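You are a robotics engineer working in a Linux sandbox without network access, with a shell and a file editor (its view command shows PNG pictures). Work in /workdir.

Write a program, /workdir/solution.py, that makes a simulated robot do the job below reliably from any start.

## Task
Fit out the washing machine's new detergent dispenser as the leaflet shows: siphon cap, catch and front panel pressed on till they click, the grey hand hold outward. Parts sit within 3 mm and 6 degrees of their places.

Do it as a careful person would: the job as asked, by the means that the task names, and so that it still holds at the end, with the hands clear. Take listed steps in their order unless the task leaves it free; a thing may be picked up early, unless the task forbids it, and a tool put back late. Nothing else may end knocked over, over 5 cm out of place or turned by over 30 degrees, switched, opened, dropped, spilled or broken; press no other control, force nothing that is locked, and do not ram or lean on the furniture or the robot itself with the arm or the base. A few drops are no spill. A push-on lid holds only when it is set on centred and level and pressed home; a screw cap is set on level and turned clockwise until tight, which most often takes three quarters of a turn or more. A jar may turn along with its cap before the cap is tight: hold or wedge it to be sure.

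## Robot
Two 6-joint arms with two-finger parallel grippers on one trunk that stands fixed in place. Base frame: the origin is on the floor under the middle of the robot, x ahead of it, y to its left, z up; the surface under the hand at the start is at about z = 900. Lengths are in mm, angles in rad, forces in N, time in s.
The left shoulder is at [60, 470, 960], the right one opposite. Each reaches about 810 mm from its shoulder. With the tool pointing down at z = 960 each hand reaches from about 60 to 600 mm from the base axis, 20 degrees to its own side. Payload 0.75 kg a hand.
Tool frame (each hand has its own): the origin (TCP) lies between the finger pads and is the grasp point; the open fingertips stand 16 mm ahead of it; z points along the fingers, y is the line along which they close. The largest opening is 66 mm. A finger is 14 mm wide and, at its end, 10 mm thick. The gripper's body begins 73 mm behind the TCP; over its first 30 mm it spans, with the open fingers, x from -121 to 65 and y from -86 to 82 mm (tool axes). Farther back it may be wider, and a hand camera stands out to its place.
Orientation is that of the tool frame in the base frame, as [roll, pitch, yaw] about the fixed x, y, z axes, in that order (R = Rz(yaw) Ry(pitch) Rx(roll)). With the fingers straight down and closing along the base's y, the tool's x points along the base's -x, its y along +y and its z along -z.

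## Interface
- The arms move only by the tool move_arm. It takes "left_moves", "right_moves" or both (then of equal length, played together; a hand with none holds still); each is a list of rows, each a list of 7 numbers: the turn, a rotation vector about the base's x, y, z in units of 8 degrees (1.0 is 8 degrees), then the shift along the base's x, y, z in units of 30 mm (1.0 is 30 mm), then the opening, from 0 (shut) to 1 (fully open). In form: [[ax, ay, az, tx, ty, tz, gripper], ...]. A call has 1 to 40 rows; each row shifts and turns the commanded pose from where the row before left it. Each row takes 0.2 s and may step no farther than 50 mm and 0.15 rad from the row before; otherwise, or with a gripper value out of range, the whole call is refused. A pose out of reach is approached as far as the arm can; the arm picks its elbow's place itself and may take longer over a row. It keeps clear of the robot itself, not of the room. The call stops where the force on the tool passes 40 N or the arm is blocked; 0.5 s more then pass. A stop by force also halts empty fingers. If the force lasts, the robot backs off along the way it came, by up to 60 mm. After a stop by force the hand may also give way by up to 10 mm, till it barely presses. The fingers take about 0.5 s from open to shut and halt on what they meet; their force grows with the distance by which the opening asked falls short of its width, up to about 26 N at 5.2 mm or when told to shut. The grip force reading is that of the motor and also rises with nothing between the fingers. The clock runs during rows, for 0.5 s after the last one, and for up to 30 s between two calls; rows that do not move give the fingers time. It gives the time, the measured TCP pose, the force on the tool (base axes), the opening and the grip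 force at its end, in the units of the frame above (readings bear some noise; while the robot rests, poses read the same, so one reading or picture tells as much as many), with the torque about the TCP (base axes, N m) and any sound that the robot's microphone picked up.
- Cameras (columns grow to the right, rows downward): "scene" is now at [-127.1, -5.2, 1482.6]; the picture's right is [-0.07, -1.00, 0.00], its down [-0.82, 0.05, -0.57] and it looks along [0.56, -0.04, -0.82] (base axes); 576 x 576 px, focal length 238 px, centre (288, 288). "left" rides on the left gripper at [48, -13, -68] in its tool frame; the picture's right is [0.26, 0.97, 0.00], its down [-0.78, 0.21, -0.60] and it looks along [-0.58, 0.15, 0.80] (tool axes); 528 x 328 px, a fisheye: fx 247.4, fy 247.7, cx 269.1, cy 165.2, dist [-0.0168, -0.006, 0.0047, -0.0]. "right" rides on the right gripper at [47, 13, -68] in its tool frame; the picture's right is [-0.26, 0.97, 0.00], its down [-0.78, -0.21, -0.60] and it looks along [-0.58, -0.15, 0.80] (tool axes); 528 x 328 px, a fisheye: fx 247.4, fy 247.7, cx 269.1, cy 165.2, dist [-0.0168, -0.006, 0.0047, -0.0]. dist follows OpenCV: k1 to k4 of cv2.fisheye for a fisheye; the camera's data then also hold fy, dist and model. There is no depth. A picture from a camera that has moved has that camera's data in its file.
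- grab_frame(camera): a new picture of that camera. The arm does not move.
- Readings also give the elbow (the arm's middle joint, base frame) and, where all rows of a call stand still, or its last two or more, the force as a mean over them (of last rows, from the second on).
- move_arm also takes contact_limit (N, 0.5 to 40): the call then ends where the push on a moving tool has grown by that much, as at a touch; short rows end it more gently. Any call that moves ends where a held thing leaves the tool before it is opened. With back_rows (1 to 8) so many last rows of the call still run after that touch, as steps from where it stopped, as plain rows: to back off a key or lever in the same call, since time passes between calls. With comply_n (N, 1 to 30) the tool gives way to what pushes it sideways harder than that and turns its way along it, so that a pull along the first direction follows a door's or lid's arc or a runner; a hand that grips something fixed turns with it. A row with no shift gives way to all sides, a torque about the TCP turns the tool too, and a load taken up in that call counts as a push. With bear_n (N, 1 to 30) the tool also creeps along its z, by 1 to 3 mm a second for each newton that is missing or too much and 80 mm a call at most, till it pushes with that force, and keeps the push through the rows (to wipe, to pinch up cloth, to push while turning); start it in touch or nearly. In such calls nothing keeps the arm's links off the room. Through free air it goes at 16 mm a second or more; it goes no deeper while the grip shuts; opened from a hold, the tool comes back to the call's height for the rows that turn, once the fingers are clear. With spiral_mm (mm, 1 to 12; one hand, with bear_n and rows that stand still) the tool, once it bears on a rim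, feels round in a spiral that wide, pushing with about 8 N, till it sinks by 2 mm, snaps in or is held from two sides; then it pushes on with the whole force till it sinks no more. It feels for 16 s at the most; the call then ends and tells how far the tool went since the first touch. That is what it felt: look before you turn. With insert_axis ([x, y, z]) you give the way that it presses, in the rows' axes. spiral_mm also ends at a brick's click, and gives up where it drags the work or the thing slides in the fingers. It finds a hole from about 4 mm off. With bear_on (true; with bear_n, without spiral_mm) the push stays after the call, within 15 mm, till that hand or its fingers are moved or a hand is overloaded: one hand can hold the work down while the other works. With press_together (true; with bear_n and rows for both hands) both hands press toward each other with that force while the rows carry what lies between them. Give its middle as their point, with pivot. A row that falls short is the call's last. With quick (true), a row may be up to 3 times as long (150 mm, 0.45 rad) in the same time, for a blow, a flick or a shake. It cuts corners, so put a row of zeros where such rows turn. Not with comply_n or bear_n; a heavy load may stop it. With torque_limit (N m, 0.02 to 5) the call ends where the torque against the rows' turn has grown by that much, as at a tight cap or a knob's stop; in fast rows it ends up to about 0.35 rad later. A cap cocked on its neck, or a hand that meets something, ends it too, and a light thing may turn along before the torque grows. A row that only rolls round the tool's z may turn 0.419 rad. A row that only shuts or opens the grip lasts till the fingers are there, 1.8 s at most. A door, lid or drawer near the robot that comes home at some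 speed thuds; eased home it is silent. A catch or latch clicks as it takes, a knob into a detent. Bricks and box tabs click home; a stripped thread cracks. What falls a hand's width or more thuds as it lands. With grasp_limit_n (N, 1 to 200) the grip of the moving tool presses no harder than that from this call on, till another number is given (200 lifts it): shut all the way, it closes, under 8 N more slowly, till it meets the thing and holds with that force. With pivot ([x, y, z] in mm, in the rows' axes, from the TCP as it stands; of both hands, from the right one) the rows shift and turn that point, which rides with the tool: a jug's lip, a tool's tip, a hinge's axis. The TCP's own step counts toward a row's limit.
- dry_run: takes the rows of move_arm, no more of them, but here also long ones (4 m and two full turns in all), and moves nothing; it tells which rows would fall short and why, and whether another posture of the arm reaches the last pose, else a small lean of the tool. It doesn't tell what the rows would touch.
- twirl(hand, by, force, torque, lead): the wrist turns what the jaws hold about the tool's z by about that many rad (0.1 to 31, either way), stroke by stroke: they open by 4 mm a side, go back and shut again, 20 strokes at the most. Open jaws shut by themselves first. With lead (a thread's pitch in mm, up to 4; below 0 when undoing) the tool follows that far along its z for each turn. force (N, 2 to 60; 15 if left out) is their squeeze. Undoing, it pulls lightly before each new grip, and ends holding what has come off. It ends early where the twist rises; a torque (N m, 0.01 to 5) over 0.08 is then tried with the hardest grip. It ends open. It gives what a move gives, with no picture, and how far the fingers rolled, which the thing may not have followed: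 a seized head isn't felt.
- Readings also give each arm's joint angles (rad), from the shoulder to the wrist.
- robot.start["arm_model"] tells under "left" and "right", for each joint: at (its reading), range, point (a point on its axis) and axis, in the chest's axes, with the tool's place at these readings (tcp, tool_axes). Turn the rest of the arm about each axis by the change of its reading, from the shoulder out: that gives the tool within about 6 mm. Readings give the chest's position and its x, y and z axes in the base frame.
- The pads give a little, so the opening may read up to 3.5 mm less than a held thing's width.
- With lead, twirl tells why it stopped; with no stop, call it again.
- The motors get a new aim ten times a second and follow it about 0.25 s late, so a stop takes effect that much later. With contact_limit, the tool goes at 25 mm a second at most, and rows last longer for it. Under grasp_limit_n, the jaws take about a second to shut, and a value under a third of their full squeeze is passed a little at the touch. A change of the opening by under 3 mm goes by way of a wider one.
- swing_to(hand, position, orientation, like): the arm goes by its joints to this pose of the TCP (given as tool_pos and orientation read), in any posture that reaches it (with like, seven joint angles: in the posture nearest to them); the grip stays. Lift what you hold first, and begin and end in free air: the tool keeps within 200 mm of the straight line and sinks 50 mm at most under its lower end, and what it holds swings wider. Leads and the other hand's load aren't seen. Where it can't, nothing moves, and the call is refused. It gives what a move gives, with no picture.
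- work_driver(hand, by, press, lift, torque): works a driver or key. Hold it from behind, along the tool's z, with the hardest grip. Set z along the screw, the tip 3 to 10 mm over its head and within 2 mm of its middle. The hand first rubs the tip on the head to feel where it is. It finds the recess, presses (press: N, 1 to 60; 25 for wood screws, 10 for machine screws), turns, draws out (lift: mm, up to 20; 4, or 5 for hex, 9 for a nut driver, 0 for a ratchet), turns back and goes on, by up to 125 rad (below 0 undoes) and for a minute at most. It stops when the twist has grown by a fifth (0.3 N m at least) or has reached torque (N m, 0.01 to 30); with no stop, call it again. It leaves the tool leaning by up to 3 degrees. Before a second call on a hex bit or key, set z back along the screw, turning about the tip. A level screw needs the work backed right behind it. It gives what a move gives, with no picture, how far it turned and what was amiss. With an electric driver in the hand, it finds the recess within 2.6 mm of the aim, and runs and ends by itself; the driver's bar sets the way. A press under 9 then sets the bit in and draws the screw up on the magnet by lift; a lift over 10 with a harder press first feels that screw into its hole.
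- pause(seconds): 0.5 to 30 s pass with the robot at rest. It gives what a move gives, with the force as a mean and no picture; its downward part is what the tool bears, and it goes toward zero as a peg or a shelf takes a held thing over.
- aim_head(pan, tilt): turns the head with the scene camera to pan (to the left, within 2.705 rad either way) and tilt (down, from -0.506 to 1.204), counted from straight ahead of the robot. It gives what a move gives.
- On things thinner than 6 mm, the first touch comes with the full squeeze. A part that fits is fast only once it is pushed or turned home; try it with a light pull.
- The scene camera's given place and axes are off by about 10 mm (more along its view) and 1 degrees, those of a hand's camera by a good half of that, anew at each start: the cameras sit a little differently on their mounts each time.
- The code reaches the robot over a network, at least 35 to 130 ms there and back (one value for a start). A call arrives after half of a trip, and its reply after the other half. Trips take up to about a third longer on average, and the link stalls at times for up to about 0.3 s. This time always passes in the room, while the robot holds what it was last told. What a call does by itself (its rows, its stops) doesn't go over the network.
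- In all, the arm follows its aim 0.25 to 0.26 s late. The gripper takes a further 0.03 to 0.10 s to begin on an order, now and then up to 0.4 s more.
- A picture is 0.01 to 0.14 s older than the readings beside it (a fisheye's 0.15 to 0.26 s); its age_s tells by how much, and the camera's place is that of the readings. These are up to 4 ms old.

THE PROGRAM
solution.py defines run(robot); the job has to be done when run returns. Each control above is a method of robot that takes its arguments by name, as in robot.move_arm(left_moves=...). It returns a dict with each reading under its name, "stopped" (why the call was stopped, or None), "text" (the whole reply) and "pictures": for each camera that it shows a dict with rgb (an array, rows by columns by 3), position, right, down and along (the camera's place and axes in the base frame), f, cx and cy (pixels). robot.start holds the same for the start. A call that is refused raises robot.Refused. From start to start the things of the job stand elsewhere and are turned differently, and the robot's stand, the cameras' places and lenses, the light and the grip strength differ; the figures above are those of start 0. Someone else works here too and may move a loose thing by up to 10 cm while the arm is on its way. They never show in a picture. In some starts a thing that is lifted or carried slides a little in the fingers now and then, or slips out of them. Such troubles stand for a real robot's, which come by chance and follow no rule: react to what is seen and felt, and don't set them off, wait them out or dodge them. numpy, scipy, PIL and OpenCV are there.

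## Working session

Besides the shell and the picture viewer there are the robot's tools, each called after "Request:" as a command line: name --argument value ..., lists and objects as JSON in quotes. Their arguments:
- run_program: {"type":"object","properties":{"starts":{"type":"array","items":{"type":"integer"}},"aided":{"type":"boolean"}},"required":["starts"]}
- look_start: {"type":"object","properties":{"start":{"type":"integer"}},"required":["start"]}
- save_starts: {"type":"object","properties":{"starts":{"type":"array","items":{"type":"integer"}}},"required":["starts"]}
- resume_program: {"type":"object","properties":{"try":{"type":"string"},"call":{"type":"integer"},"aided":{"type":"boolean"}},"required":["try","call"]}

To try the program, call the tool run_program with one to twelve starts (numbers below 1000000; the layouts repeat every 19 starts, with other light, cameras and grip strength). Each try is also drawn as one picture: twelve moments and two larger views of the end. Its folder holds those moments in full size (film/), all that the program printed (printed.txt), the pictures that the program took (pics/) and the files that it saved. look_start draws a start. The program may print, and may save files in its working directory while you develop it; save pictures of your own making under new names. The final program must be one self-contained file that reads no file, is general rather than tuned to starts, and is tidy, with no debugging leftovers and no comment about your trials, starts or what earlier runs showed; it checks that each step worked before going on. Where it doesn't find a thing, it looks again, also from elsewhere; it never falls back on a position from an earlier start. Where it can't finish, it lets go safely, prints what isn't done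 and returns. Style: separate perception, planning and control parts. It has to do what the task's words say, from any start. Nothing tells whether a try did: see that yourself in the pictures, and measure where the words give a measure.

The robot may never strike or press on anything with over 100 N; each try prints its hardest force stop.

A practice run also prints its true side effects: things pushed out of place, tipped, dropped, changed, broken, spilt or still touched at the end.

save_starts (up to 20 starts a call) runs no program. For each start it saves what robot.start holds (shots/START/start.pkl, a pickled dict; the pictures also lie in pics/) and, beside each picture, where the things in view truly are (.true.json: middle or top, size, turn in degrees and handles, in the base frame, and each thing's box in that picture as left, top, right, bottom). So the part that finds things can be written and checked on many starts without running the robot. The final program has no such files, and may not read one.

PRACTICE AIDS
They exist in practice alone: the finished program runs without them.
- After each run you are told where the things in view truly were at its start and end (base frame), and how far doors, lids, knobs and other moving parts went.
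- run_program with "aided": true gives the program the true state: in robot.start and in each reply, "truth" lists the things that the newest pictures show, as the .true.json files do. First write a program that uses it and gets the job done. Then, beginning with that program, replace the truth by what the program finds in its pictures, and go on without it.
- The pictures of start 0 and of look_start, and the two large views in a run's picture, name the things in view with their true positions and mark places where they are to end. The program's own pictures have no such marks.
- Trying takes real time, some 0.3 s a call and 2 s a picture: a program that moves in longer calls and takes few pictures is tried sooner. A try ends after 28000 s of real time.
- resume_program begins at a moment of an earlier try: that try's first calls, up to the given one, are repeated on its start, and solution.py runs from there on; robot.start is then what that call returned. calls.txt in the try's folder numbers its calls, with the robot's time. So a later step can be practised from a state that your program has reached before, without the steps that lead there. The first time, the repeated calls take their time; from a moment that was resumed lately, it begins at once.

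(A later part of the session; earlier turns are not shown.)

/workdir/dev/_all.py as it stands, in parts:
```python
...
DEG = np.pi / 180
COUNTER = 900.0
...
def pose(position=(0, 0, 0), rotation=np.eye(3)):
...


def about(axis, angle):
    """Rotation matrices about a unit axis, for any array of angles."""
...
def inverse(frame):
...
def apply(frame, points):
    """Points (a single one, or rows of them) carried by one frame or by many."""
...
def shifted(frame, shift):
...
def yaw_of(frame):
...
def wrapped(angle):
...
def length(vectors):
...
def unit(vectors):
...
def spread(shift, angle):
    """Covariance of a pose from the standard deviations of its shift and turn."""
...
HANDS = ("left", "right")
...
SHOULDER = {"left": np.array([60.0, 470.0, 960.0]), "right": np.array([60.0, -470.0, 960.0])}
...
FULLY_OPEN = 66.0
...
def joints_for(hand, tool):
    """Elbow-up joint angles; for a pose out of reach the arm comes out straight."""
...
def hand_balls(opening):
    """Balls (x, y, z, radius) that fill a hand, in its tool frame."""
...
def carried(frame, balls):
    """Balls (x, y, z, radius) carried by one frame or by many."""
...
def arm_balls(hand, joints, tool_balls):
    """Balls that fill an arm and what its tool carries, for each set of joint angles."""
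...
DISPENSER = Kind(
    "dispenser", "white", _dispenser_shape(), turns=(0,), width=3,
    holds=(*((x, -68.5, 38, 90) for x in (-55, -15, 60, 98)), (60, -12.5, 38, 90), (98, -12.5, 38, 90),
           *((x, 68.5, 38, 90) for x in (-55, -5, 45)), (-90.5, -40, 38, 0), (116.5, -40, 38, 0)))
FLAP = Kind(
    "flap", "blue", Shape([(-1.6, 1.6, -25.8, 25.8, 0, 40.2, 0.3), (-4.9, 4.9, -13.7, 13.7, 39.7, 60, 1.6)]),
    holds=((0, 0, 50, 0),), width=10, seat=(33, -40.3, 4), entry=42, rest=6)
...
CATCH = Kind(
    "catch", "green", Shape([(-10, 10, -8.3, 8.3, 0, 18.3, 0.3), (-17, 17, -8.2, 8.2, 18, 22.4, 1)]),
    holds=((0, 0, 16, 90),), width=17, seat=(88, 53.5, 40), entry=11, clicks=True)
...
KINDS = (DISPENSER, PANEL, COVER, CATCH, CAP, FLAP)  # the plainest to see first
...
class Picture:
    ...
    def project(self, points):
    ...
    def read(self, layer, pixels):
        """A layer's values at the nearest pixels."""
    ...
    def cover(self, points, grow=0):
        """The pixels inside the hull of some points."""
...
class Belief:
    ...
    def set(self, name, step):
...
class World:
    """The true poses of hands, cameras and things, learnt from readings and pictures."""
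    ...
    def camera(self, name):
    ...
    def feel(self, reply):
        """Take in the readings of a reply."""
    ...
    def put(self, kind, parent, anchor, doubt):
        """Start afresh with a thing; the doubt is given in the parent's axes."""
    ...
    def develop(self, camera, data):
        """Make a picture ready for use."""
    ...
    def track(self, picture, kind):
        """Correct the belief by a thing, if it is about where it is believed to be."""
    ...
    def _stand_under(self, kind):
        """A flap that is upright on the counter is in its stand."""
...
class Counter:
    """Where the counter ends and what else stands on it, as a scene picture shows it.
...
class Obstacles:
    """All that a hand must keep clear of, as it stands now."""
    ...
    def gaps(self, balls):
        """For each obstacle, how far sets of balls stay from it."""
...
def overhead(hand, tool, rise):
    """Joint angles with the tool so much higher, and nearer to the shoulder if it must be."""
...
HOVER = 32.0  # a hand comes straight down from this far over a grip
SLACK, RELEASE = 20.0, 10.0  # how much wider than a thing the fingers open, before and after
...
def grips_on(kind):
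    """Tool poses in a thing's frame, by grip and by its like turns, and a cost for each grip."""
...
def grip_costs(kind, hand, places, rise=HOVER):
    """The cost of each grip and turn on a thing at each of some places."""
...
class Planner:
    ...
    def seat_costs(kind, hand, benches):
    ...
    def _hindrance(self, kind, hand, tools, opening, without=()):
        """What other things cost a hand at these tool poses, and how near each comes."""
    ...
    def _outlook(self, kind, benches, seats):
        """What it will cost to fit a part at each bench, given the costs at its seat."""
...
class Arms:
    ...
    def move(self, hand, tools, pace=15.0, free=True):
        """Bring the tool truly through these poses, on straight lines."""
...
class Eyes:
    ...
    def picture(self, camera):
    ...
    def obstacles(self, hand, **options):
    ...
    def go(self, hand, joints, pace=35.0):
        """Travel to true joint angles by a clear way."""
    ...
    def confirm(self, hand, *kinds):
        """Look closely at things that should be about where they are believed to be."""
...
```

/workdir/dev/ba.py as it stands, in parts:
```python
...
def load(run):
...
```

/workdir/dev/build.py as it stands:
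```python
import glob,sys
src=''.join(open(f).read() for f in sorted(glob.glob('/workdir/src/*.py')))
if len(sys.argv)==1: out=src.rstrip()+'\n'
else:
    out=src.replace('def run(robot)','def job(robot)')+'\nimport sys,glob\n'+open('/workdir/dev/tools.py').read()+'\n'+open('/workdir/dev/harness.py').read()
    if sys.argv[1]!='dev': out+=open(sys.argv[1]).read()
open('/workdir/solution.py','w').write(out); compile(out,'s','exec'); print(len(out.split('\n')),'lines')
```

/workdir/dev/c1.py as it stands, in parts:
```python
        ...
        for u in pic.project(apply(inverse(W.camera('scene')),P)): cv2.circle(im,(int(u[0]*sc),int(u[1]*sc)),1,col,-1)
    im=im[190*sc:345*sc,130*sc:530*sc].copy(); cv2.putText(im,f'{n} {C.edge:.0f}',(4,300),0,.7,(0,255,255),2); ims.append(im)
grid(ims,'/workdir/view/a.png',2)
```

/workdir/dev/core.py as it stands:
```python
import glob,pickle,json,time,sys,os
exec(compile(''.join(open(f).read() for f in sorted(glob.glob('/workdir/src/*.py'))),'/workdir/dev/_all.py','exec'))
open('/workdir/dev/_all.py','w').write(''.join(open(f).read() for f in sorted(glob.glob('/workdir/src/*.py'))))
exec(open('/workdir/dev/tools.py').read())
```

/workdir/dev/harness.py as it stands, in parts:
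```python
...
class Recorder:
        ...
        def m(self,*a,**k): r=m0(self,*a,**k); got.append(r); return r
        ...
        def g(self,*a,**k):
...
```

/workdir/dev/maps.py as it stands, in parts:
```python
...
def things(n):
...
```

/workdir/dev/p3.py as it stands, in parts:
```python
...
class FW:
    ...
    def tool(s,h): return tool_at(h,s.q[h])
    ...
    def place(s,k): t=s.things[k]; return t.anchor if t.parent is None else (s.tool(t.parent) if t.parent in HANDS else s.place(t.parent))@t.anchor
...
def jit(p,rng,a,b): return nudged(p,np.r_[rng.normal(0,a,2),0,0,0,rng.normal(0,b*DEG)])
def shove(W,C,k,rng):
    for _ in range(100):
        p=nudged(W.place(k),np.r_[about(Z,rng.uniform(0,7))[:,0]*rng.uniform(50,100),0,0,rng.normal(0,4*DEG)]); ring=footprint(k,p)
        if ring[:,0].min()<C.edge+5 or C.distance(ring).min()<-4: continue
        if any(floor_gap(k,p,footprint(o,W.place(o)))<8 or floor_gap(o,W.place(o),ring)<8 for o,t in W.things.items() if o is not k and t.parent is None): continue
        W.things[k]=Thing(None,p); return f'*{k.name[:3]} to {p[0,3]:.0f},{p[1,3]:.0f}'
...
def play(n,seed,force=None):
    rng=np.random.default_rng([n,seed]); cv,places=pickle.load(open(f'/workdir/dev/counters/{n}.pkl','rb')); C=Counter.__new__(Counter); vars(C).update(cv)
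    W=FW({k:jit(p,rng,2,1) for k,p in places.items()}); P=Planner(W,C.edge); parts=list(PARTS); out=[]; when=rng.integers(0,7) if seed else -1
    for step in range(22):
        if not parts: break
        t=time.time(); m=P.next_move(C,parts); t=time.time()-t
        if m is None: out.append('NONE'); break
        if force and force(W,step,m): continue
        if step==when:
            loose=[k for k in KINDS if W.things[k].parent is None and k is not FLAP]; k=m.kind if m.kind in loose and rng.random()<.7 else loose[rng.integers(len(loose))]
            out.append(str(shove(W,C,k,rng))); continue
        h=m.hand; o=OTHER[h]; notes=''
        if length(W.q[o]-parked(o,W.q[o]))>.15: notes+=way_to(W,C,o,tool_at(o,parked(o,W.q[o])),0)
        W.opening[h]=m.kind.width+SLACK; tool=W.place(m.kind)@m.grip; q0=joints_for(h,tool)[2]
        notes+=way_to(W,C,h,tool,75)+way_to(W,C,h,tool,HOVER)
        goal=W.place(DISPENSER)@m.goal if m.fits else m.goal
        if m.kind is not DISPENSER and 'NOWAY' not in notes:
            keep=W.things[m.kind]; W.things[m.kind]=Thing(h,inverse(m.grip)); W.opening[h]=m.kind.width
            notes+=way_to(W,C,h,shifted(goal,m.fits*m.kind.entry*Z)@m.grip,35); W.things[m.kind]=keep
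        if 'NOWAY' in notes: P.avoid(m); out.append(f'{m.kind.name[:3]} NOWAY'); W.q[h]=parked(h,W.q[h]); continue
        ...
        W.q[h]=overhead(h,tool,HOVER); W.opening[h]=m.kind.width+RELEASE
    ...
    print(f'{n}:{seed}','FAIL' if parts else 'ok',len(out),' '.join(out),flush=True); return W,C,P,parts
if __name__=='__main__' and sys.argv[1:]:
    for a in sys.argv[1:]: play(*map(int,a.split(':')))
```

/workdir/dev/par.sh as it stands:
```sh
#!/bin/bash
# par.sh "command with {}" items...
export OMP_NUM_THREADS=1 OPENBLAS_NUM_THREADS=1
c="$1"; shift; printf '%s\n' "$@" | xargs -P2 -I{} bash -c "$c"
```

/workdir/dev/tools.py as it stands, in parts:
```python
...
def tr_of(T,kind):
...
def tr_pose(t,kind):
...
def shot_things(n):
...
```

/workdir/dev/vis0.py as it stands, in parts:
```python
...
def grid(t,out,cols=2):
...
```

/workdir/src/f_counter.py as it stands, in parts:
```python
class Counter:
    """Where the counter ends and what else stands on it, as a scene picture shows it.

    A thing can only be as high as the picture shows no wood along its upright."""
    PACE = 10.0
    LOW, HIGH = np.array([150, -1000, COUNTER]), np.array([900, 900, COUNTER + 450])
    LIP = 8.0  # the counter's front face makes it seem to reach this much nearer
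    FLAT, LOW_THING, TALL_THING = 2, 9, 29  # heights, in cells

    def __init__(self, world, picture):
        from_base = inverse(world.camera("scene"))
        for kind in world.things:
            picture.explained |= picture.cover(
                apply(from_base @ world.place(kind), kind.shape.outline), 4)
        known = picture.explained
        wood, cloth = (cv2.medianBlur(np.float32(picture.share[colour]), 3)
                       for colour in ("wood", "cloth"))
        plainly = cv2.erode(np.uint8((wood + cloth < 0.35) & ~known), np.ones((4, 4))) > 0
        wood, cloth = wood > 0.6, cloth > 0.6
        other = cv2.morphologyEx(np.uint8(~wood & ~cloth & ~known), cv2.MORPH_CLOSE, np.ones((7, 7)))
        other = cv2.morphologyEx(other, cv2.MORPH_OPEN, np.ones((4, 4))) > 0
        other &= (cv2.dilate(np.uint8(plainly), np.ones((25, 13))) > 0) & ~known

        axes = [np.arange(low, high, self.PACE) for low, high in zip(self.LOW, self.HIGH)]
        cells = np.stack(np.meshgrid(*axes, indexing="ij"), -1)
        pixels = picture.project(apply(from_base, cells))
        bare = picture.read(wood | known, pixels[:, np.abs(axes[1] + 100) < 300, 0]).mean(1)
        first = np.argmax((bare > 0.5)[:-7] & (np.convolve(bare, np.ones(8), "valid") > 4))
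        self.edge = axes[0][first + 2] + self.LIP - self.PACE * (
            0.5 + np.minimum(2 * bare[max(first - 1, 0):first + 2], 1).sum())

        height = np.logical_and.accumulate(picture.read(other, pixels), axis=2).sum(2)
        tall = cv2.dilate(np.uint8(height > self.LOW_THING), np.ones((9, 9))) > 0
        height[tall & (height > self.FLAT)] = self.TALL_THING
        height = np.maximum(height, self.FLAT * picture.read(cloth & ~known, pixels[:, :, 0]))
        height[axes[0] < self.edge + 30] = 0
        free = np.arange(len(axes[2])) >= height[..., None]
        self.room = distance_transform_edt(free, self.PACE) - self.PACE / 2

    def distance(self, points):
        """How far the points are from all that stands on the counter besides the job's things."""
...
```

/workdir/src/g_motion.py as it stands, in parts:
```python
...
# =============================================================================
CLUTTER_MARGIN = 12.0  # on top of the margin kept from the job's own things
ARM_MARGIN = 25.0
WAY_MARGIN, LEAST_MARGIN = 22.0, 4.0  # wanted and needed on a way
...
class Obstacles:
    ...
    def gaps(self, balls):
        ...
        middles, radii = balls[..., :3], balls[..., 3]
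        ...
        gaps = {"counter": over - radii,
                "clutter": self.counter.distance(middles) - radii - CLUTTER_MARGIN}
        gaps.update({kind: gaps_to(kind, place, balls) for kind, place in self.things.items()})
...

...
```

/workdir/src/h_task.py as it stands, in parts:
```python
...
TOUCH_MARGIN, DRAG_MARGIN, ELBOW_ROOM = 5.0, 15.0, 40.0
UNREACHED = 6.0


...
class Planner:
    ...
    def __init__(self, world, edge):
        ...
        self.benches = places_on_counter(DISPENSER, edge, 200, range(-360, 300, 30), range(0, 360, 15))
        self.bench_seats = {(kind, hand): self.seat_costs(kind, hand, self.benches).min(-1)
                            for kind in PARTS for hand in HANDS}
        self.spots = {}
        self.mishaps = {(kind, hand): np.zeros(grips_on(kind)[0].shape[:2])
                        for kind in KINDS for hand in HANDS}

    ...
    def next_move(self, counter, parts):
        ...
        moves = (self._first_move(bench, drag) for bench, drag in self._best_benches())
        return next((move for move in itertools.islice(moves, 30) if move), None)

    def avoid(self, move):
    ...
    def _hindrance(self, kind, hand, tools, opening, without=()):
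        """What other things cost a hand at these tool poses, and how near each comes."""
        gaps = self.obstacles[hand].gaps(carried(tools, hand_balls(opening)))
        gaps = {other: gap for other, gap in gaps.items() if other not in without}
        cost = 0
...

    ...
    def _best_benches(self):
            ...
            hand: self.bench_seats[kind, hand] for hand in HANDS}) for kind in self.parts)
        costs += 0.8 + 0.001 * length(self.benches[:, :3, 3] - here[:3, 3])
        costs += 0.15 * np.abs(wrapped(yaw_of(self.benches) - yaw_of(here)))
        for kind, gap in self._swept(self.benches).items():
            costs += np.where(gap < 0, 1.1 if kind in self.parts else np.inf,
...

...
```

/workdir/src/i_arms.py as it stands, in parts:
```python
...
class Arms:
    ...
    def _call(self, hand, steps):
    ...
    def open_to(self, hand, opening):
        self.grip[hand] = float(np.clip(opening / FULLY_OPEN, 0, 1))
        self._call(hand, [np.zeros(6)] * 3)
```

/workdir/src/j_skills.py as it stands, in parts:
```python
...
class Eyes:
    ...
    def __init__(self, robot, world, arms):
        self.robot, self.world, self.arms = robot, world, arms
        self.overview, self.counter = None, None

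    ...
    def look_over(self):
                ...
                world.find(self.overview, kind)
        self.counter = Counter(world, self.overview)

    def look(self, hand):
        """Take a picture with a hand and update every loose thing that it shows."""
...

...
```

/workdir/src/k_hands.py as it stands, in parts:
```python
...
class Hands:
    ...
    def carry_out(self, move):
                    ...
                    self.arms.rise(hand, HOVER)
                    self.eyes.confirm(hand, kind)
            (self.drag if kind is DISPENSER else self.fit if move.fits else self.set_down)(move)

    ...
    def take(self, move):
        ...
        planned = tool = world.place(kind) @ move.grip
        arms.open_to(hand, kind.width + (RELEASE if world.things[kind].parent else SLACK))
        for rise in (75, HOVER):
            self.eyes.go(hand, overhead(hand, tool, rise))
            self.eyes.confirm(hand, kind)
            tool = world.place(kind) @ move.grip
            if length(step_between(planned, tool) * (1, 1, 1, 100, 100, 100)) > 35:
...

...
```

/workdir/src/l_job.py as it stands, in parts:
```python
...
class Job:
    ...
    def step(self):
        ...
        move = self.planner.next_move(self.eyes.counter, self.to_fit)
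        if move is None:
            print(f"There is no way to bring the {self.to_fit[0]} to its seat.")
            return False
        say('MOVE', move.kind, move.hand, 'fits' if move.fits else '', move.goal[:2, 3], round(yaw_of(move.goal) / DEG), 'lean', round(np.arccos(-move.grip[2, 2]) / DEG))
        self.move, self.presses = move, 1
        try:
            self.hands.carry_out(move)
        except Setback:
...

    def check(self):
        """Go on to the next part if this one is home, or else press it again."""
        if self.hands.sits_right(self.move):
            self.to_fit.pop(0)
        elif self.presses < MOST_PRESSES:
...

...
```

```bash
cd /workdir; cat > /tmp/t.py <<'E'
import sys; a=sys.argv[1:]; sys.argv=sys.argv[:1]
exec(open('/workdir/dev/p3.py').read())
w0=way_to
def way_to(W,C,hand,tool,rise):
    r=w0(W,C,hand,tool,rise)
    if r:
        ob=Obstacles(W,C,hand); B=arm_balls(hand,W.q[hand],ob.tool_balls); g=ob.gaps(B[:,None]); k=min(g,key=lambda k:g[k].min()); i=g[k].argmin()
        print('  ',r,hand,rise,k,round(g[k][i]),'ball',i,'of',len(B),B[i].round(),'tool',tool[:3,3].round())
    return r
for x in a: play(*map(int,x.split(':')))
E
dev/par.sh "python3 /tmp/t.py {}" 2:0 3:0 14:0 18:1 | cut -c1-200
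python3 - <<'E'
import pickle,cv2,numpy as np,sys
exec(open('/workdir/dev/core.py').read())
t=[]
for n in (2,14):
    cv,pl=pickle.load(open(f'/workdir/dev/counters/{n}.pkl','rb')); h=(cv['room']<0).sum(2)
    L=pickle.load(open(f'/workdir/runs/007_start{n}/log.pkl','rb'))
    r=[r for name,k,r in L if name=='grab_frame' and k['camera']=='scene'][0]; im=r['pictures']['scene']['rgb']; im=cv2.imdecode(im,1) if im.ndim<3 else im
    t.append(im[100:350,:,::-1]); t.append(cv2.cvtColor(cv2.resize(np.uint8(np.clip(h*8,0,255))[::-1,::-1],None,fx=3,fy=3,interpolation=cv2.INTER_NEAREST),cv2.COLOR_GRAY2BGR))
    print(n,[(x['name'],x['centre'],x.get('size')) for x in shot_things(n) if 'leaflet' in x['name']])
grid(t,'/workdir/view/a.png',2)
E
```

```text
   tight-5 left 75 clutter -5 ball 51 of 54 [ 301.  364. 1211.   42.] tool [388. 201. 946.]
   tight-18 left 32.0 clutter -18 ball 51 of 54 [ 305.  362. 1184.   42.] tool [388. 201. 946.]
3:0 ok 7 L>fro24 L>dis36 tight-5tight-18 Rfla24 Rsip12 Rcov36 Rcat24 Lfro24
   tight-2 left 75 clutter -2 ball 50 of 54 [ 282.  347. 1231.   42.] tool [412. 228. 947.]
   tight-18 left 32.0 clutter -18 ball 50 of 54 [ 285.  345. 1210.   42.] tool [412. 228. 947.]
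2:0 ok 8 R>cov24 R>fro0 L>dis12 tight-2tight-18 Rfla24 Rsip12 Rcov12 Rcat12 Rfro0
   tight-49 left 0 clutter 49 ball 40 of 54 [ 253.  418. 1228.   28.] tool [ 170.  470. 1120.]
14:0 ok 7 R>cov12 L>dis24 Rfla48 tight-49 Rsip36 Rcov24 Rcat36 Rfro12
   tight-8 left 35 clutter -8 ball 106 of 109 [ 309.  347. 1192.   42.] tool [529. 296. 959.]
   tight-8 left 75 dispenser 54 ball 3 of 54 [ 400.  135. 1010.    5.] tool [396. 119. 947.]
   tight-29 left 75 clutter -29 ball 49 of 54 [ 335.  368. 1202.   42.] tool [538. 292. 962.]
   tight-35 left 32.0 clutter -35 ball 49 of 54 [ 342.  365. 1186.   42.] tool [538. 292. 962.]
   tight-35 left 35 dispenser 22 ball 44 of 109 [330. 108. 970.   0.] tool [408. 119. 998.]
18:1 ok 8 *fro to 472,22 L>fro36 tight-8 L>dis12 tight-8 Rfla24 Rsip24 Rcov36 Rcat24 Lfro0 tight-29tight-35tight-35
2 []
14 [('leaflet', [439.0, 407.0, 1033.0], [420.0, 193.0, 265.0])]
```

View /workdir/view/a.png

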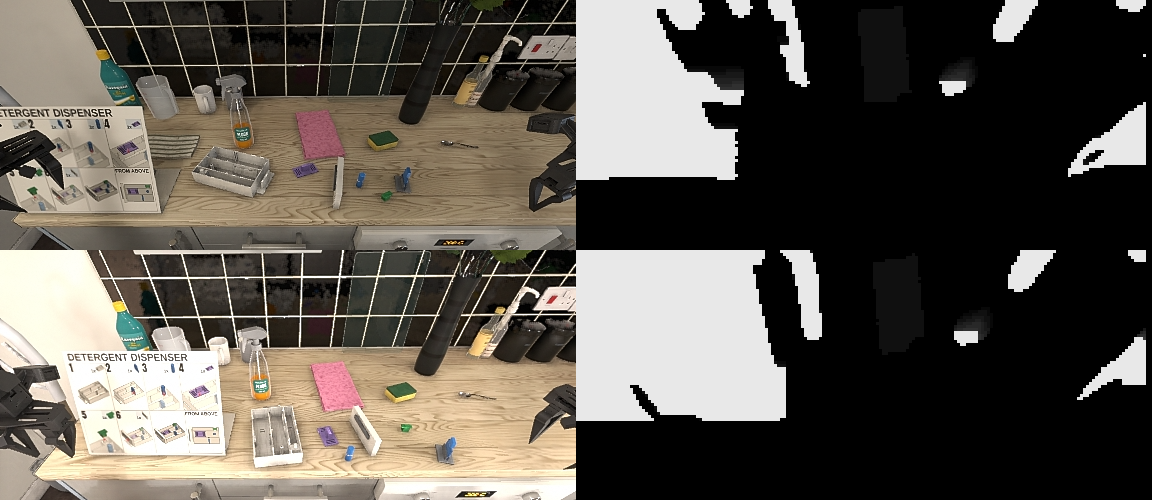

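```bash
cd /workdir; cat > /tmp/t.py <<'E'
import sys; a=sys.argv[1:]; sys.argv=sys.argv[:1]
exec(open('/workdir/dev/p3.py').read())
def force(W,step,m):
    if step==8:
        P=sys._getframe(1).f_locals['P']; here=W.place(DISPENSER); print(here[:2,3],yaw_of(here)/DEG,m.goal[:2,3],yaw_of(m.goal)/DEG)
        for b in (here,m.goal):
            for kind in P.parts:
                s={h:P.seat_costs(kind,h,b[None]).min(-1) for h in HANDS}
                print(kind,P._outlook(kind,b[None],s),{h:s[h].round(2).tolist() for h in HANDS},{h:P.takes[kind,h].min(-1).round(2).tolist() for h in HANDS})
        sys.exit()
play(14,2,force)
E
python3 /tmp/t.py | cut -c1-400
```

```text
[381.72 -65.56] 90.2628349652384 [385.97 -60.  ] 90.0
catch [8.32] {'left': [[0.39, 0.17, 0.14, 0.18, 0.17, 0.3, 0.3, 0.49, inf]], 'right': [[inf, 0.4, 0.43, 0.23, 0.22, 0.31, 0.31, inf, inf]]} {'left': [inf, inf, inf, inf, inf, inf, inf, inf, inf], 'right': [inf, inf, inf, inf, inf, inf, inf, inf, inf]}
front panel [0.11] {'left': [[inf, inf, inf, inf, inf, inf, inf, inf, inf, inf, inf, inf, inf, inf, inf, inf, inf, inf]], 'right': [[0.07, 0.15, 0.07, 0.38, 0.15, inf, 0.28, inf, 0.47, 0.08, 0.08, 0.15, 0.15, 0.36, 0.28, inf, 0.47, inf]]} {'left': [inf, inf, inf, inf, inf, inf, inf, inf, inf, inf, inf, inf, inf, inf, inf, inf, inf, inf], 'right': [0.12, 0.08, inf, 0.09, inf, 0.15, inf, 0.27, inf, 
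catch [8.33] {'left': [[0.35, 0.16, 0.14, 0.18, 0.17, 0.29, 0.29, 0.49, inf]], 'right': [[inf, 0.53, 0.62, 0.25, 0.23, 0.31, 0.31, inf, inf]]} {'left': [inf, inf, inf, inf, inf, inf, inf, inf, inf], 'right': [inf, inf, inf, inf, inf, inf, inf, inf, inf]}
front panel [0.11] {'left': [[inf, inf, inf, inf, inf, inf, inf, inf, inf, inf, inf, inf, inf, inf, inf, inf, inf, inf]], 'right': [[0.08, 0.17, 0.08, 0.43, 0.15, inf, 0.28, inf, 0.47, 0.08, 0.08, 0.16, 0.15, 0.41, 0.28, inf, 0.47, inf]]} {'left': [inf, inf, inf, inf, inf, inf, inf, inf, inf, inf, inf, inf, inf, inf, inf, inf, inf, inf], 'right': [0.12, 0.08, inf, 0.09, inf, 0.15, inf, 0.27, inf, 
```

```bash
cd /workdir; cat > dev/mkc.py <<'E'
"""cache world + scene picture for each recorded run (dev/scenes/RUN.pkl)"""
exec(open('/workdir/dev/core.py').read())
os.makedirs('/workdir/dev/scenes',exist_ok=True)
def fat(r):
    r=dict(r)
    if 'pictures' in r: r['pictures']={c:{**p,'rgb':cv2.imdecode(p['rgb'],1) if p['rgb'].ndim<3 else p['rgb']} for c,p in r['pictures'].items()}
    return r
for f in sorted(glob.glob('/workdir/runs/*/log.pkl'))[::-1]:
    run_=f.split('/')[-2]; n=int(run_.split('start')[1])%19; out=f'/workdir/dev/scenes/{run_}.pkl'
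    if os.path.exists(out) or run_<'007': continue
    try:
        L=pickle.load(open(f,'rb')); last=None
        for name,k,r in L[1:]:
            if name=='grab_frame' and k['camera']=='scene': break
            if name!='grab_frame': last=r
        else: continue
        pickle.dump((n,L[0][2],last,r),open(out,'wb'))
    except Exception as e: print(f,repr(e))
E
python3 dev/mkc.py; cat > dev/scn.py <<'E'
def fat(r):
    r=dict(r)
    if 'pictures' in r: r['pictures']={c:{**p,'rgb':cv2.imdecode(p['rgb'],1) if p['rgb'].ndim<3 else p['rgb']} for c,p in r['pictures'].items()}
    return r
def load_scene(f):
    n,start,last,r=pickle.load(open(f,'rb')); W=World(fat(start)); W.feel(last); pic=W.develop('scene',fat(r)['pictures']['scene']); T=r.get('truth',[])+shot_things(n)
    for kind in KINDS: W.put(kind,None,tr_pose(tr_of(T,kind),kind),spread(1,0.02))
    W._stand_under(FLAP); [W.track(pic,k) for k in KINDS]
    return n,W,pic,T
E
cat > /tmp/t.py <<'E'
exec(open('/workdir/dev/core.py').read()); exec(open('/workdir/dev/scn.py').read())
Counter.LOW_THING=99
for f in sorted(glob.glob('/workdir/dev/scenes/*.pkl')):
    n,W,pic,T=load_scene(f); C=Counter(W,pic); h=(C.room<0).sum(2); dx=50*round((C.edge-265)/50)
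    o=[f[19:-4],f'edge {C.edge:.0f}']
    for name in ('sponge','floor spray bottle','microfibre'):
        t=[t for t in T if t['name'].startswith(name) and 'head' not in t['name'] and 'trigger' not in t['name']]
        if t:
            i,j=np.rint((np.array(t[0]['centre'][:2])-C.LOW[:2])/10).astype(int); o.append(f"{name[:6]} {t[0]['centre'][:2]} {h[i-7:i+4,j-6:j+7].max()}")
    print(*o)
E
python3 /tmp/t.py
```

```text
/007_start0 edge 263 sponge [630.0, -370.0] 10 floor  [640.0, 160.0] 45
/007_start1 edge 263 sponge [630.0, -370.0] 10 floor  [640.0, 160.0] 45
/007_start10 edge 264 floor  [640.0, 260.0] 45
/007_start11 edge 313 floor  [690.0, 110.0] 45
/007_start13 edge 361
/007_start14 edge 291
/007_start17 edge 264 sponge [630.0, -420.0] 9 microf [700.0, -180.0] 2
/007_start18 edge 316
/007_start2 edge 263 floor  [640.0, 160.0] 45
/007_start5 edge 363
/007_start7 edge 265 sponge [630.0, -370.0] 9 floor  [640.0, 160.0] 45
/007_start9 edge 313 floor  [690.0, 60.0] 45
/008_start1 edge 265 sponge [630.0, -370.0] 9 floor  [640.0, 160.0] 45
/009_start20 edge 263 sponge [630.0, -370.0] 10 floor  [640.0, 160.0] 13
/009_start36 edge 267 sponge [630.0, -420.0] 10 microf [700.0, -180.0] 2
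/010_start1 edge 263 sponge [630.0, -370.0] 10 floor  [640.0, 160.0] 45
/011_start29 edge 266 floor  [640.0, 260.0] 45
/011_start8 edge 270 sponge [630.0, -270.0] 9 floor  [640.0, 260.0] 45
/012_start1 edge 263 sponge [630.0, -370.0] 9 floor  [640.0, 160.0] 45
/014_start0 edge 268 sponge [630.0, -370.0] 9 floor  [640.0, 160.0] 45
/014_start1 edge 263 sponge [630.0, -370.0] 10 floor  [640.0, 160.0] 45
/016_start0 edge 263 sponge [630.0, -370.0] 10 floor  [640.0, 160.0] 45
/018_start0 edge 263 sponge [630.0, -370.0] 10 floor  [640.0, 160.0] 45
/018_start22 edge 263 floor  [640.0, 210.0] 13
/019_start38 edge 264 sponge [630.0, -370.0] 9 floor  [640.0, 160.0] 45
/019_start39 edge 263 sponge [630.0, -370.0] 10 floor  [640.0, 160.0] 13
/019_start41 edge 264 floor  [640.0, 210.0] 45
/019_start42 edge 267 sponge [630.0, -370.0] 10 floor  [640.0, 160.0] 45 microf [700.0, -130.0] 2
/019_start43 edge 363
```

```bash
cd /workdir; python3 - <<'E'
p='src/f_counter.py'; s=open(p).read()
a=s.index('class Counter'); 
s='''class Counter:
    """Where the counter ends and what else stands on it, as a scene picture shows it."""
    PACE = 10.0
    AXES = np.arange(150, 900, PACE), np.arange(-1000, 900, PACE), COUNTER + np.arange(0, 450, PACE)
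    LIP = 8.0  # the counter's front face makes it seem to reach this much nearer
    FLAT, LOW_THING, TALL_THING, LEAFLET_WIDTH = 2, 11, 28, 25  # in cells
    LEAFLET_SLOPE = 1.9

    def __init__(self, world, picture):
        from_base = inverse(world.camera("scene"))
        for kind in world.things:
            picture.explained |= picture.cover(
                apply(from_base @ world.place(kind), kind.shape.outline), 4)
        wood, cloth, other = self._sort(picture)
        cells = np.stack(np.meshgrid(*self.AXES, indexing="ij"), -1)
        pixels = picture.project(apply(from_base, cells))
        ahead = pixels[:, np.abs(self.AXES[1] + 100) < 300, 0]
        self.edge = self._edge(picture.read(wood | picture.explained, ahead).mean(1))
        height = self._heights(picture.read(other, pixels), picture.read(cloth, pixels[:, :, 0]))
        free = np.arange(len(self.AXES[2])) >= height[..., None]
        self.room = distance_transform_edt(free, self.PACE) - self.PACE / 2

    @staticmethod
    def _sort(picture):
        """The pixels of bare wood, of cloth, and of other things that are not the job's."""
        unknown = ~picture.explained
        wood, cloth = (cv2.medianBlur(np.float32(picture.share[colour]), 3)
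                       for colour in ("wood", "cloth"))
        plainly = cv2.erode(np.uint8((wood + cloth < 0.35) & unknown), np.ones((4, 4)))
        wood, cloth = wood > 0.6, cloth > 0.6
        other = cv2.morphologyEx(np.uint8(~wood & ~cloth & unknown), cv2.MORPH_CLOSE, np.ones((7, 7)))
        other = cv2.morphologyEx(other, cv2.MORPH_OPEN, np.ones((4, 4))) > 0
        return wood, cloth & unknown, other & (cv2.dilate(plainly, np.ones((25, 13))) > 0) & unknown

    def _edge(self, bare):
        """Where the wood begins, from its share in each row of cells."""
        first = np.argmax((bare > 0.5)[:-7] & (np.convolve(bare, np.ones(8), "valid") > 4))
        return self.AXES[0][first + 2] + self.LIP - self.PACE * (
            0.5 + np.minimum(2 * bare[max(first - 1, 0):first + 2], 1).sum())

    def _heights(self, covered, cloth):
        """How high things stand on each cell. A thing is no higher than its upright is covered,
        and a low one covers as much again by its depth; but a tall one may be of clear glass."""
        height = np.logical_and.accumulate(covered, axis=2).sum(2)
        height[self.AXES[0] < self.edge + 30] = 0
        tall = cv2.dilate(np.uint8(height > self.LOW_THING), np.ones((9, 9))) > 0
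        tall &= height > self.FLAT
        # What is tall and wide, near the front, is the leaflet: it leans back from its foot.
        foot = tall.argmax(0)
        near = tall.any(0) & (self.AXES[0][foot] < self.edge + 150)
        leaflet = cv2.morphologyEx(np.uint8(near)[None], cv2.MORPH_OPEN, np.ones((1, self.LEAFLET_WIDTH)))
        leaning = self.LEAFLET_SLOPE * (np.arange(len(height))[:, None] - foot + 3)
        top = np.minimum(np.where(leaflet, leaning, np.inf), self.TALL_THING)
        height = np.where(tall, top, np.maximum(height / 2, np.minimum(height, self.FLAT)))
        return np.maximum(height, self.FLAT * (cloth & (self.AXES[0] > self.edge + 30)[:, None]))

    def distance(self, points):
        """How far the points are from all that stands on the counter besides the job's things."""
        cell = np.rint((points - [axis[0] for axis in self.AXES]) / self.PACE)
        cell = np.clip(cell, 0, np.array(self.room.shape) - 1)
        return self.room[tuple(np.moveaxis(cell.astype(int), -1, 0))]


'''
open(p,'w').write(s)

p='src/h_task.py'; s=open(p).read()
s=s.replace('''        gaps = self.obstacles[hand].gaps(carried(tools, hand_balls(opening)))
''','''        balls = arm_balls(hand, joints_for(hand, tools), hand_balls(opening))
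        gaps = self.obstacles[hand].gaps(balls)
''')
s=s.replace('''        self.spots = {}
        self.mishaps''','''        self.spots, self.drags = {}, 0
        self.mishaps''')
s=s.replace('''        self.bench_seats = {(kind, hand): self.seat_costs(kind, hand, self.benches).min(-1)
                            for kind in PARTS for hand in HANDS}
''','''        self.bench_seats = {}
        for kind, hand in itertools.product(PARTS, HANDS):
            astray = DRAG_ERROR * unit((self.benches[:, :3, 3] - SHOULDER[hand]) * (1, 1, 0))
            self.bench_seats[kind, hand] = self.seat_costs(
                kind, hand, shifted(self.benches, astray)).min(-1)
''')
s=s.replace('''        return next((move for move in itertools.islice(moves, 30) if move), None)
''','''        move = next((move for move in itertools.islice(moves, 30) if move), None)
        self.drags += move is not None and move.kind is DISPENSER
        return move
''')
s=s.replace('''        costs += 0.8 + 0.001 * length(self.benches[:, :3, 3] - here[:3, 3])
        costs += 0.15 * np.abs(wrapped(yaw_of(self.benches) - yaw_of(here)))
''','''        far = (length(self.benches[:, :3, 3] - here[:3, 3])
               + 150 * np.abs(wrapped(yaw_of(self.benches) - yaw_of(here))))
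        worth = (far > 3 * DRAG_ERROR) & (self.drags < MOST_DRAGS)
        costs += np.where(worth, 0.8 + 0.3 * self.drags + 0.001 * far, np.inf)
''')
s=s.replace("UNREACHED = 6.0\n","DRAG_ERROR, MOST_DRAGS = 6.0, 8\nUNREACHED = 6.0\n")
open(p,'w').write(s)
E
cat > dev/mkc2.py <<'E'
exec(open('/workdir/dev/core.py').read()); exec(open('/workdir/dev/scn.py').read())
done=set(); t=[]
for f in sorted(glob.glob('/workdir/dev/scenes/*.pkl'))[::-1]:
    n=int(f[:-4].split('start')[1])%19
    if n in done: continue
    done.add(n); n,W,pic,T=load_scene(f); C=Counter(W,pic); C.room=C.room.astype(np.float32); h=(C.room<0).sum(2)
    pickle.dump((vars(C),{k.name:tr_pose(tr_of(T,k),k) for k in KINDS}),open(f'/workdir/dev/counters/{n}.pkl','wb'))
    im=cv2.cvtColor(cv2.resize(np.uint8(np.clip(h*8,0,255))[::-1,::-1],None,fx=2,fy=2,interpolation=cv2.INTER_NEAREST),cv2.COLOR_GRAY2BGR); cv2.putText(im,f'{n} {C.edge:.0f}',(150,140),0,.5,(0,255,255),1)
    lf=[x for x in T if x['name']=='leaflet']
    if lf:
        x=lf[0]; P=apply(pose(x['centre'],about(Z,x['yaw']*DEG)),np.array([(-210,-96,0),(210,-96,0),(210,96,0),(-210,96,0)])); cv2.polylines(im,[np.int32(np.c_[(890-P[:,1])/5+1,(890-P[:,0])/5+1])],True,(0,0,255),1)
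    t.append(im)
grid(t,'/workdir/view/a.png',3)
E
python3 dev/mkc2.py
```

```text
(no output)
```

View /workdir/view/a.png

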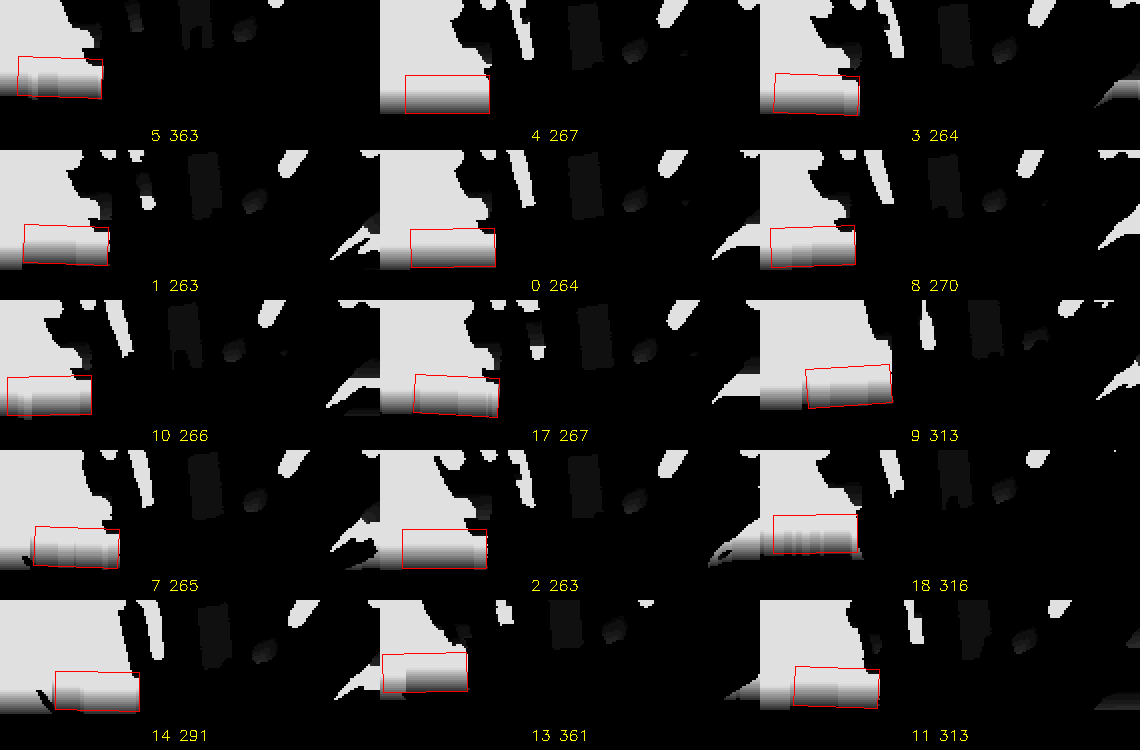

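```bash
cd /workdir; python3 - <<'E'
p='src/f_counter.py'; s=open(p).read()
s=s.replace('''    """Where the counter ends and what else stands on it, as a scene picture shows it."""''','''    """Where the counter ends and what else stands on it, as a scene picture shows it.
    A wary map takes more things for tall, and asks for more room beside them."""''')
s=s.replace("FLAT, LOW_THING, TALL_THING, LEAFLET_WIDTH = 2, 11, 28, 25  # in cells","FLAT, TALL, LEAFLET_WIDTH = 2, 28, 25  # in cells")
s=s.replace('''    def __init__(self, world, picture):
''','''    def __init__(self, world, picture, wary):
        self.low, self.margin = (8, 12.0) if wary else (12, 0.0)
''')
s=s.replace("height > self.LOW_THING","height > self.low").replace("self.TALL_THING","self.TALL")
open(p,'w').write(s)
p='src/g_motion.py'; s=open(p).read()
s=s.replace("CLUTTER_MARGIN = 12.0  # on top of the margin kept from the job's own things\n","").replace("- radii - CLUTTER_MARGIN","- radii - self.counter.margin")
open(p,'w').write(s)
p='src/j_skills.py'; s=open(p).read()
s=s.replace("self.overview, self.counter = None, None","self.overview, self.counter, self.wary = None, None, True")
s=s.replace("        self.counter = Counter(world, self.overview)\n","        self.map_counter()\n")
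s=s.replace('''    def look(self, hand):''','''    def map_counter(self):
        self.counter = Counter(self.world, self.overview, self.wary)

    def look(self, hand):''')
open(p,'w').write(s)
p='src/h_task.py'; s=open(p).read()
s=s.replace('''        move = next((move for move in itertools.islice(moves, 30) if move), None)
        self.drags += move is not None and move.kind is DISPENSER
        return move
''','''        return next((move for move in itertools.islice(moves, 30) if move), None)

    def can_take_all(self):
        return all(min(self.takes[kind, hand].min() for hand in HANDS) < np.inf
                   for kind in self.parts)
''')
open(p,'w').write(s)
p='src/l_job.py'; s=open(p).read()
s=s.replace('''        if move is None:
''','''        if self.eyes.wary and (move is None or not self.planner.can_take_all()):
            self.eyes.wary = False
            return True
        if move is None:
''')
s=s.replace('''        self.move, self.presses = move, 1
''','''        self.move, self.presses = move, 1
        self.planner.drags += move.kind is DISPENSER
''')
open(p,'w').write(s)
E
grep -n "held_by(hand)" src/h_task.py
```

```text
149:        if world.things[kind].parent in HANDS or world.held_by(hand):
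151:            return np.where((apart == apart.min()) & (world.held_by(hand) is kind), 0, np.inf)
```

```bash
cd /workdir; python3 - <<'E'
p='src/h_task.py'; s=open(p).read()
s=s.replace('''    def can_take_all(self):
        return all(min(self.takes[kind, hand].min() for hand in HANDS) < np.inf
                   for kind in self.parts)
''','''    def can_take(self, kind):
        return min(self.takes[kind, hand].min() for hand in HANDS) < np.inf
''')
open(p,'w').write(s)
p='src/l_job.py'; s=open(p).read()
s=s.replace("not self.planner.can_take_all()","not self.planner.can_take(self.to_fit[0])")
open(p,'w').write(s)
p='dev/mkc2.py'; s=open(p).read()
s=s.replace("C=Counter(W,pic);","C2=Counter(W,pic,False); C2.room=C2.room.astype(np.float32); C=Counter(W,pic,True);").replace("pickle.dump((vars(C),","pickle.dump((vars(C),vars(C2),")
open(p,'w').write(s)
p='dev/p3.py'; s=open(p).read()
s=s.replace("cv,places=pickle","cv,cv2_,places=pickle")
s=s.replace("        if m is None: out","        if C.margin and (m is None or not P.can_take(parts[0])): vars(C).update(cv2_); out.append('BOLD'); continue\n        if m is None: out")
s=s.replace("        h=m.hand; o=","        P.drags+=m.kind is DISPENSER; h=m.hand; o=")
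s=s.replace("C.distance(ring).min()<-4","C2.distance(ring).min()<-4").replace("def shove(W,C,k,rng):","def shove(W,C,C2,k,rng):").replace("shove(W,C,k,rng)))","shove(W,C,C2,k,rng)))").replace("vars(C).update(cv)\n","vars(C).update(cv); C2=Counter.__new__(Counter); vars(C2).update(cv2_)\n")
s=s.replace("if __name__=='__main__' and sys.argv[1:]:","if sys.argv[1:]:")
open(p,'w').write(s)
E
python3 dev/mkc2.py; time dev/par.sh "python3 dev/p3.py {}:0 {}:1 {}:2 {}:3 {}:4 {}:5 {}:6" 0 1 2 3 4 5 7 8 9 10 11 13 14 17 18 > /tmp/p3.txt 2>&1; cut -c1-220 /tmp/p3.txt | grep -E "FAIL|NOWAY|Error|tight|BOLD| ok 1[2-9]" | head -40; wc -l /tmp/p3.txt
```

```text
1:5 ok 9 R>cov0 R>fro0 tight-3 L>dis24 Rfla0 *cat to 506,-471 Rsip0 Rcov12 Rcat12 Rfro24
1:6 ok 9 R>cov0 R>fro0 tight1 L>dis24 Rfla0 Rsip0 Rcov12 *cat to 490,-496 Rcat0 Rfro24
4:5 ok 9 *cov to 423,-83 R>cov0 R>fro0 tight-3 R>dis36 Rfla0 Rsip0 Rcov24 Rcat0 Rfro12
8:0 ok 13 R>cat0 R>sip12 R>cat0 R>cat0 R>cov0 L>fro24 R>fro12 L>dis12 Rfla12 Rsip0 Rcov12 Rcat12 Rfro48
8:3 ok 14 *sip to 483,-54 R>cat0 R>sip24 R>cat0 R>sip0 R>cat0 L>fro24 L>dis12 Rfla12 Rsip12 Rcov36 Rcat24 L>fro24 Lfro12
8:5 ok 12 R>cat0 R>sip12 *sip to 351,-269 R>cat0 L>fro24 R>fro12 L>dis12 Rfla12 Rsip12 Rcov24 Rcat24 Rfro48
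13:1 ok 13 *cov to 479,-132 R>cov12 L>fro36 R>sip12 L>dis24 Rfla36 Rsip24 Rcov12 BOLD R>dis36 R>cat12 Lcat36 Lfro36
14:2 FAIL 15 R>cov12 L>dis24 Rfla48 Rsip36 Rcov12 *cat to 543,-386 BOLD R>dis24 R>dis24 R>dis24 R>dis12 R>dis24 R>dis24 R>dis24 NONE
105 /tmp/p3.txt
real	5m36.438s
user	9m22.678s
sys	1m29.372s
```

```bash
cd /workdir; cat > /tmp/t.py <<'E'
import sys; a=sys.argv[1:]; sys.argv=sys.argv[:1]
exec(open('/workdir/dev/p3.py').read())
w0=way_to
def way_to(W,C,hand,tool,rise):
    r=w0(W,C,hand,tool,rise)
    if r:
        ob=Obstacles(W,C,hand); B=arm_balls(hand,W.q[hand],ob.tool_balls); g=ob.gaps(B[:,None]); k=min(g,key=lambda k:g[k].min()); i=g[k].argmin()
        print('  ',r,hand,rise,k,round(g[k][i]),'ball',i,'of',len(B),B[i].round(),'tool',tool[:3,3].round())
    return r
def force(W,step,m):
    if step==8:
        P=sys._getframe(1).f_locals['P']; pl=W.place(CATCH); print(yaw_of(pl)/DEG)
        c=grip_costs(CATCH,'right',pl[None])[0]; print(c.round(1).tolist())
        cost,gaps=P._hindrance(CATCH,'right',pl@grips_on(CATCH)[0],37)
        for k,g in gaps.items():
            if g.min()<20: print(k,g.round().tolist())
        sys.exit()
play(1,5); play(14,2,force)
E
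python3 /tmp/t.py | cut -c1-300
```

```text
   tight-3 right 75 front panel 55 ball 0 of 54 [ 421. -202. 1026.    5.] tool [ 420. -174.  962.]
1:5 ok 9 R>cov0 R>fro0 tight-3 L>dis24 Rfla0 *cat to 506,-471 Rsip0 Rcov12 Rcat12 Rfro24
-93.24991805880035
[[0.0, 0.0], [0.1, 0.1], [0.1, 0.1], [0.1, 0.1], [0.1, 0.1], [0.2, 0.2], [0.2, 0.2], [0.2, 0.4], [0.4, 0.2]]
counter [[9.0, 9.0], [9.0, 9.0], [8.0, 8.0], [9.0, 9.0], [8.0, 8.0], [9.0, 9.0], [8.0, 8.0], [-8.0, -8.0], [8.0, 8.0]]
clutter [[-2.0, -2.0], [-2.0, -2.0], [-2.0, -2.0], [-2.0, -1.0], [-2.0, -2.0], [-2.0, 0.0], [0.0, -2.0], [-2.0, -3.0], [0.0, -2.0]]
catch [[10.0, 10.0], [10.0, 10.0], [10.0, 10.0], [10.0, 10.0], [10.0, 10.0], [10.0, 10.0], [10.0, 10.0], [10.0, 10.0], [10.0, 10.0]]
```

```bash
cd /workdir; python3 - <<'E'
p='src/f_counter.py'; s=open(p).read()
s=s.replace("else (12, 0.0)","else (12, -8.0)")
open(p,'w').write(s)
p='src/l_job.py'; s=open(p).read()
s=s.replace('''        """Go on to the next part if this one is home, or else press it again."""
''','''        """Go on to the next part if this one is home, or else press it again."""
        self.eyes.wary = True
''')
open(p,'w').write(s)
p='src/k_hands.py'; s=open(p).read()
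old=s[s.index("        arms.open_to(hand, kind.width + (RELEASE if"):s.index("            self.eyes.confirm(hand, kind)\n            tool = world.place")]
new='''        for rise in (75, HOVER):
            self.eyes.go(hand, overhead(hand, tool, rise))
            arms.open_to(hand, kind.width + (RELEASE if world.things[kind].parent else SLACK))
'''
s=s.replace(old,new)
open(p,'w').write(s)
p='src/i_arms.py'; s=open(p).read()
s=s.replace('''        self.grip[hand] = float(np.clip(opening / FULLY_OPEN, 0, 1))
        self._call(hand, [np.zeros(6)] * 3)
''','''        grip = float(np.clip(opening / FULLY_OPEN, 0, 1))
        if grip != self.grip[hand]:
            self.grip[hand] = grip
            self._call(hand, [np.zeros(6)] * 3)
''')
open(p,'w').write(s)
p='dev/p3.py'; s=open(p).read()
s=s.replace("        W.opening[h]=m.kind.width+SLACK; tool=","        tool=").replace("notes+=way_to(W,C,h,tool,75)+way_to(W,C,h,tool,HOVER)","notes+=way_to(W,C,h,tool,75); W.opening[h]=m.kind.width+SLACK; notes+=way_to(W,C,h,tool,HOVER)")
open(p,'w').write(s)
E
python3 dev/mkc2.py; python3 dev/p3.py 14:2 1:5; python3 dev/build.py dev
```

```text
14:2 ok 9 R>cov12 L>dis24 Rfla48 Rsip36 Rcov12 *cat to 543,-386 BOLD Rcat36 Rfro12
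1:5 ok 9 R>cov0 R>fro0 tight-3 L>dis24 Rfla0 *cat to 506,-471 Rsip0 Rcov12 Rcat12 Rfro24
2238 lines
```

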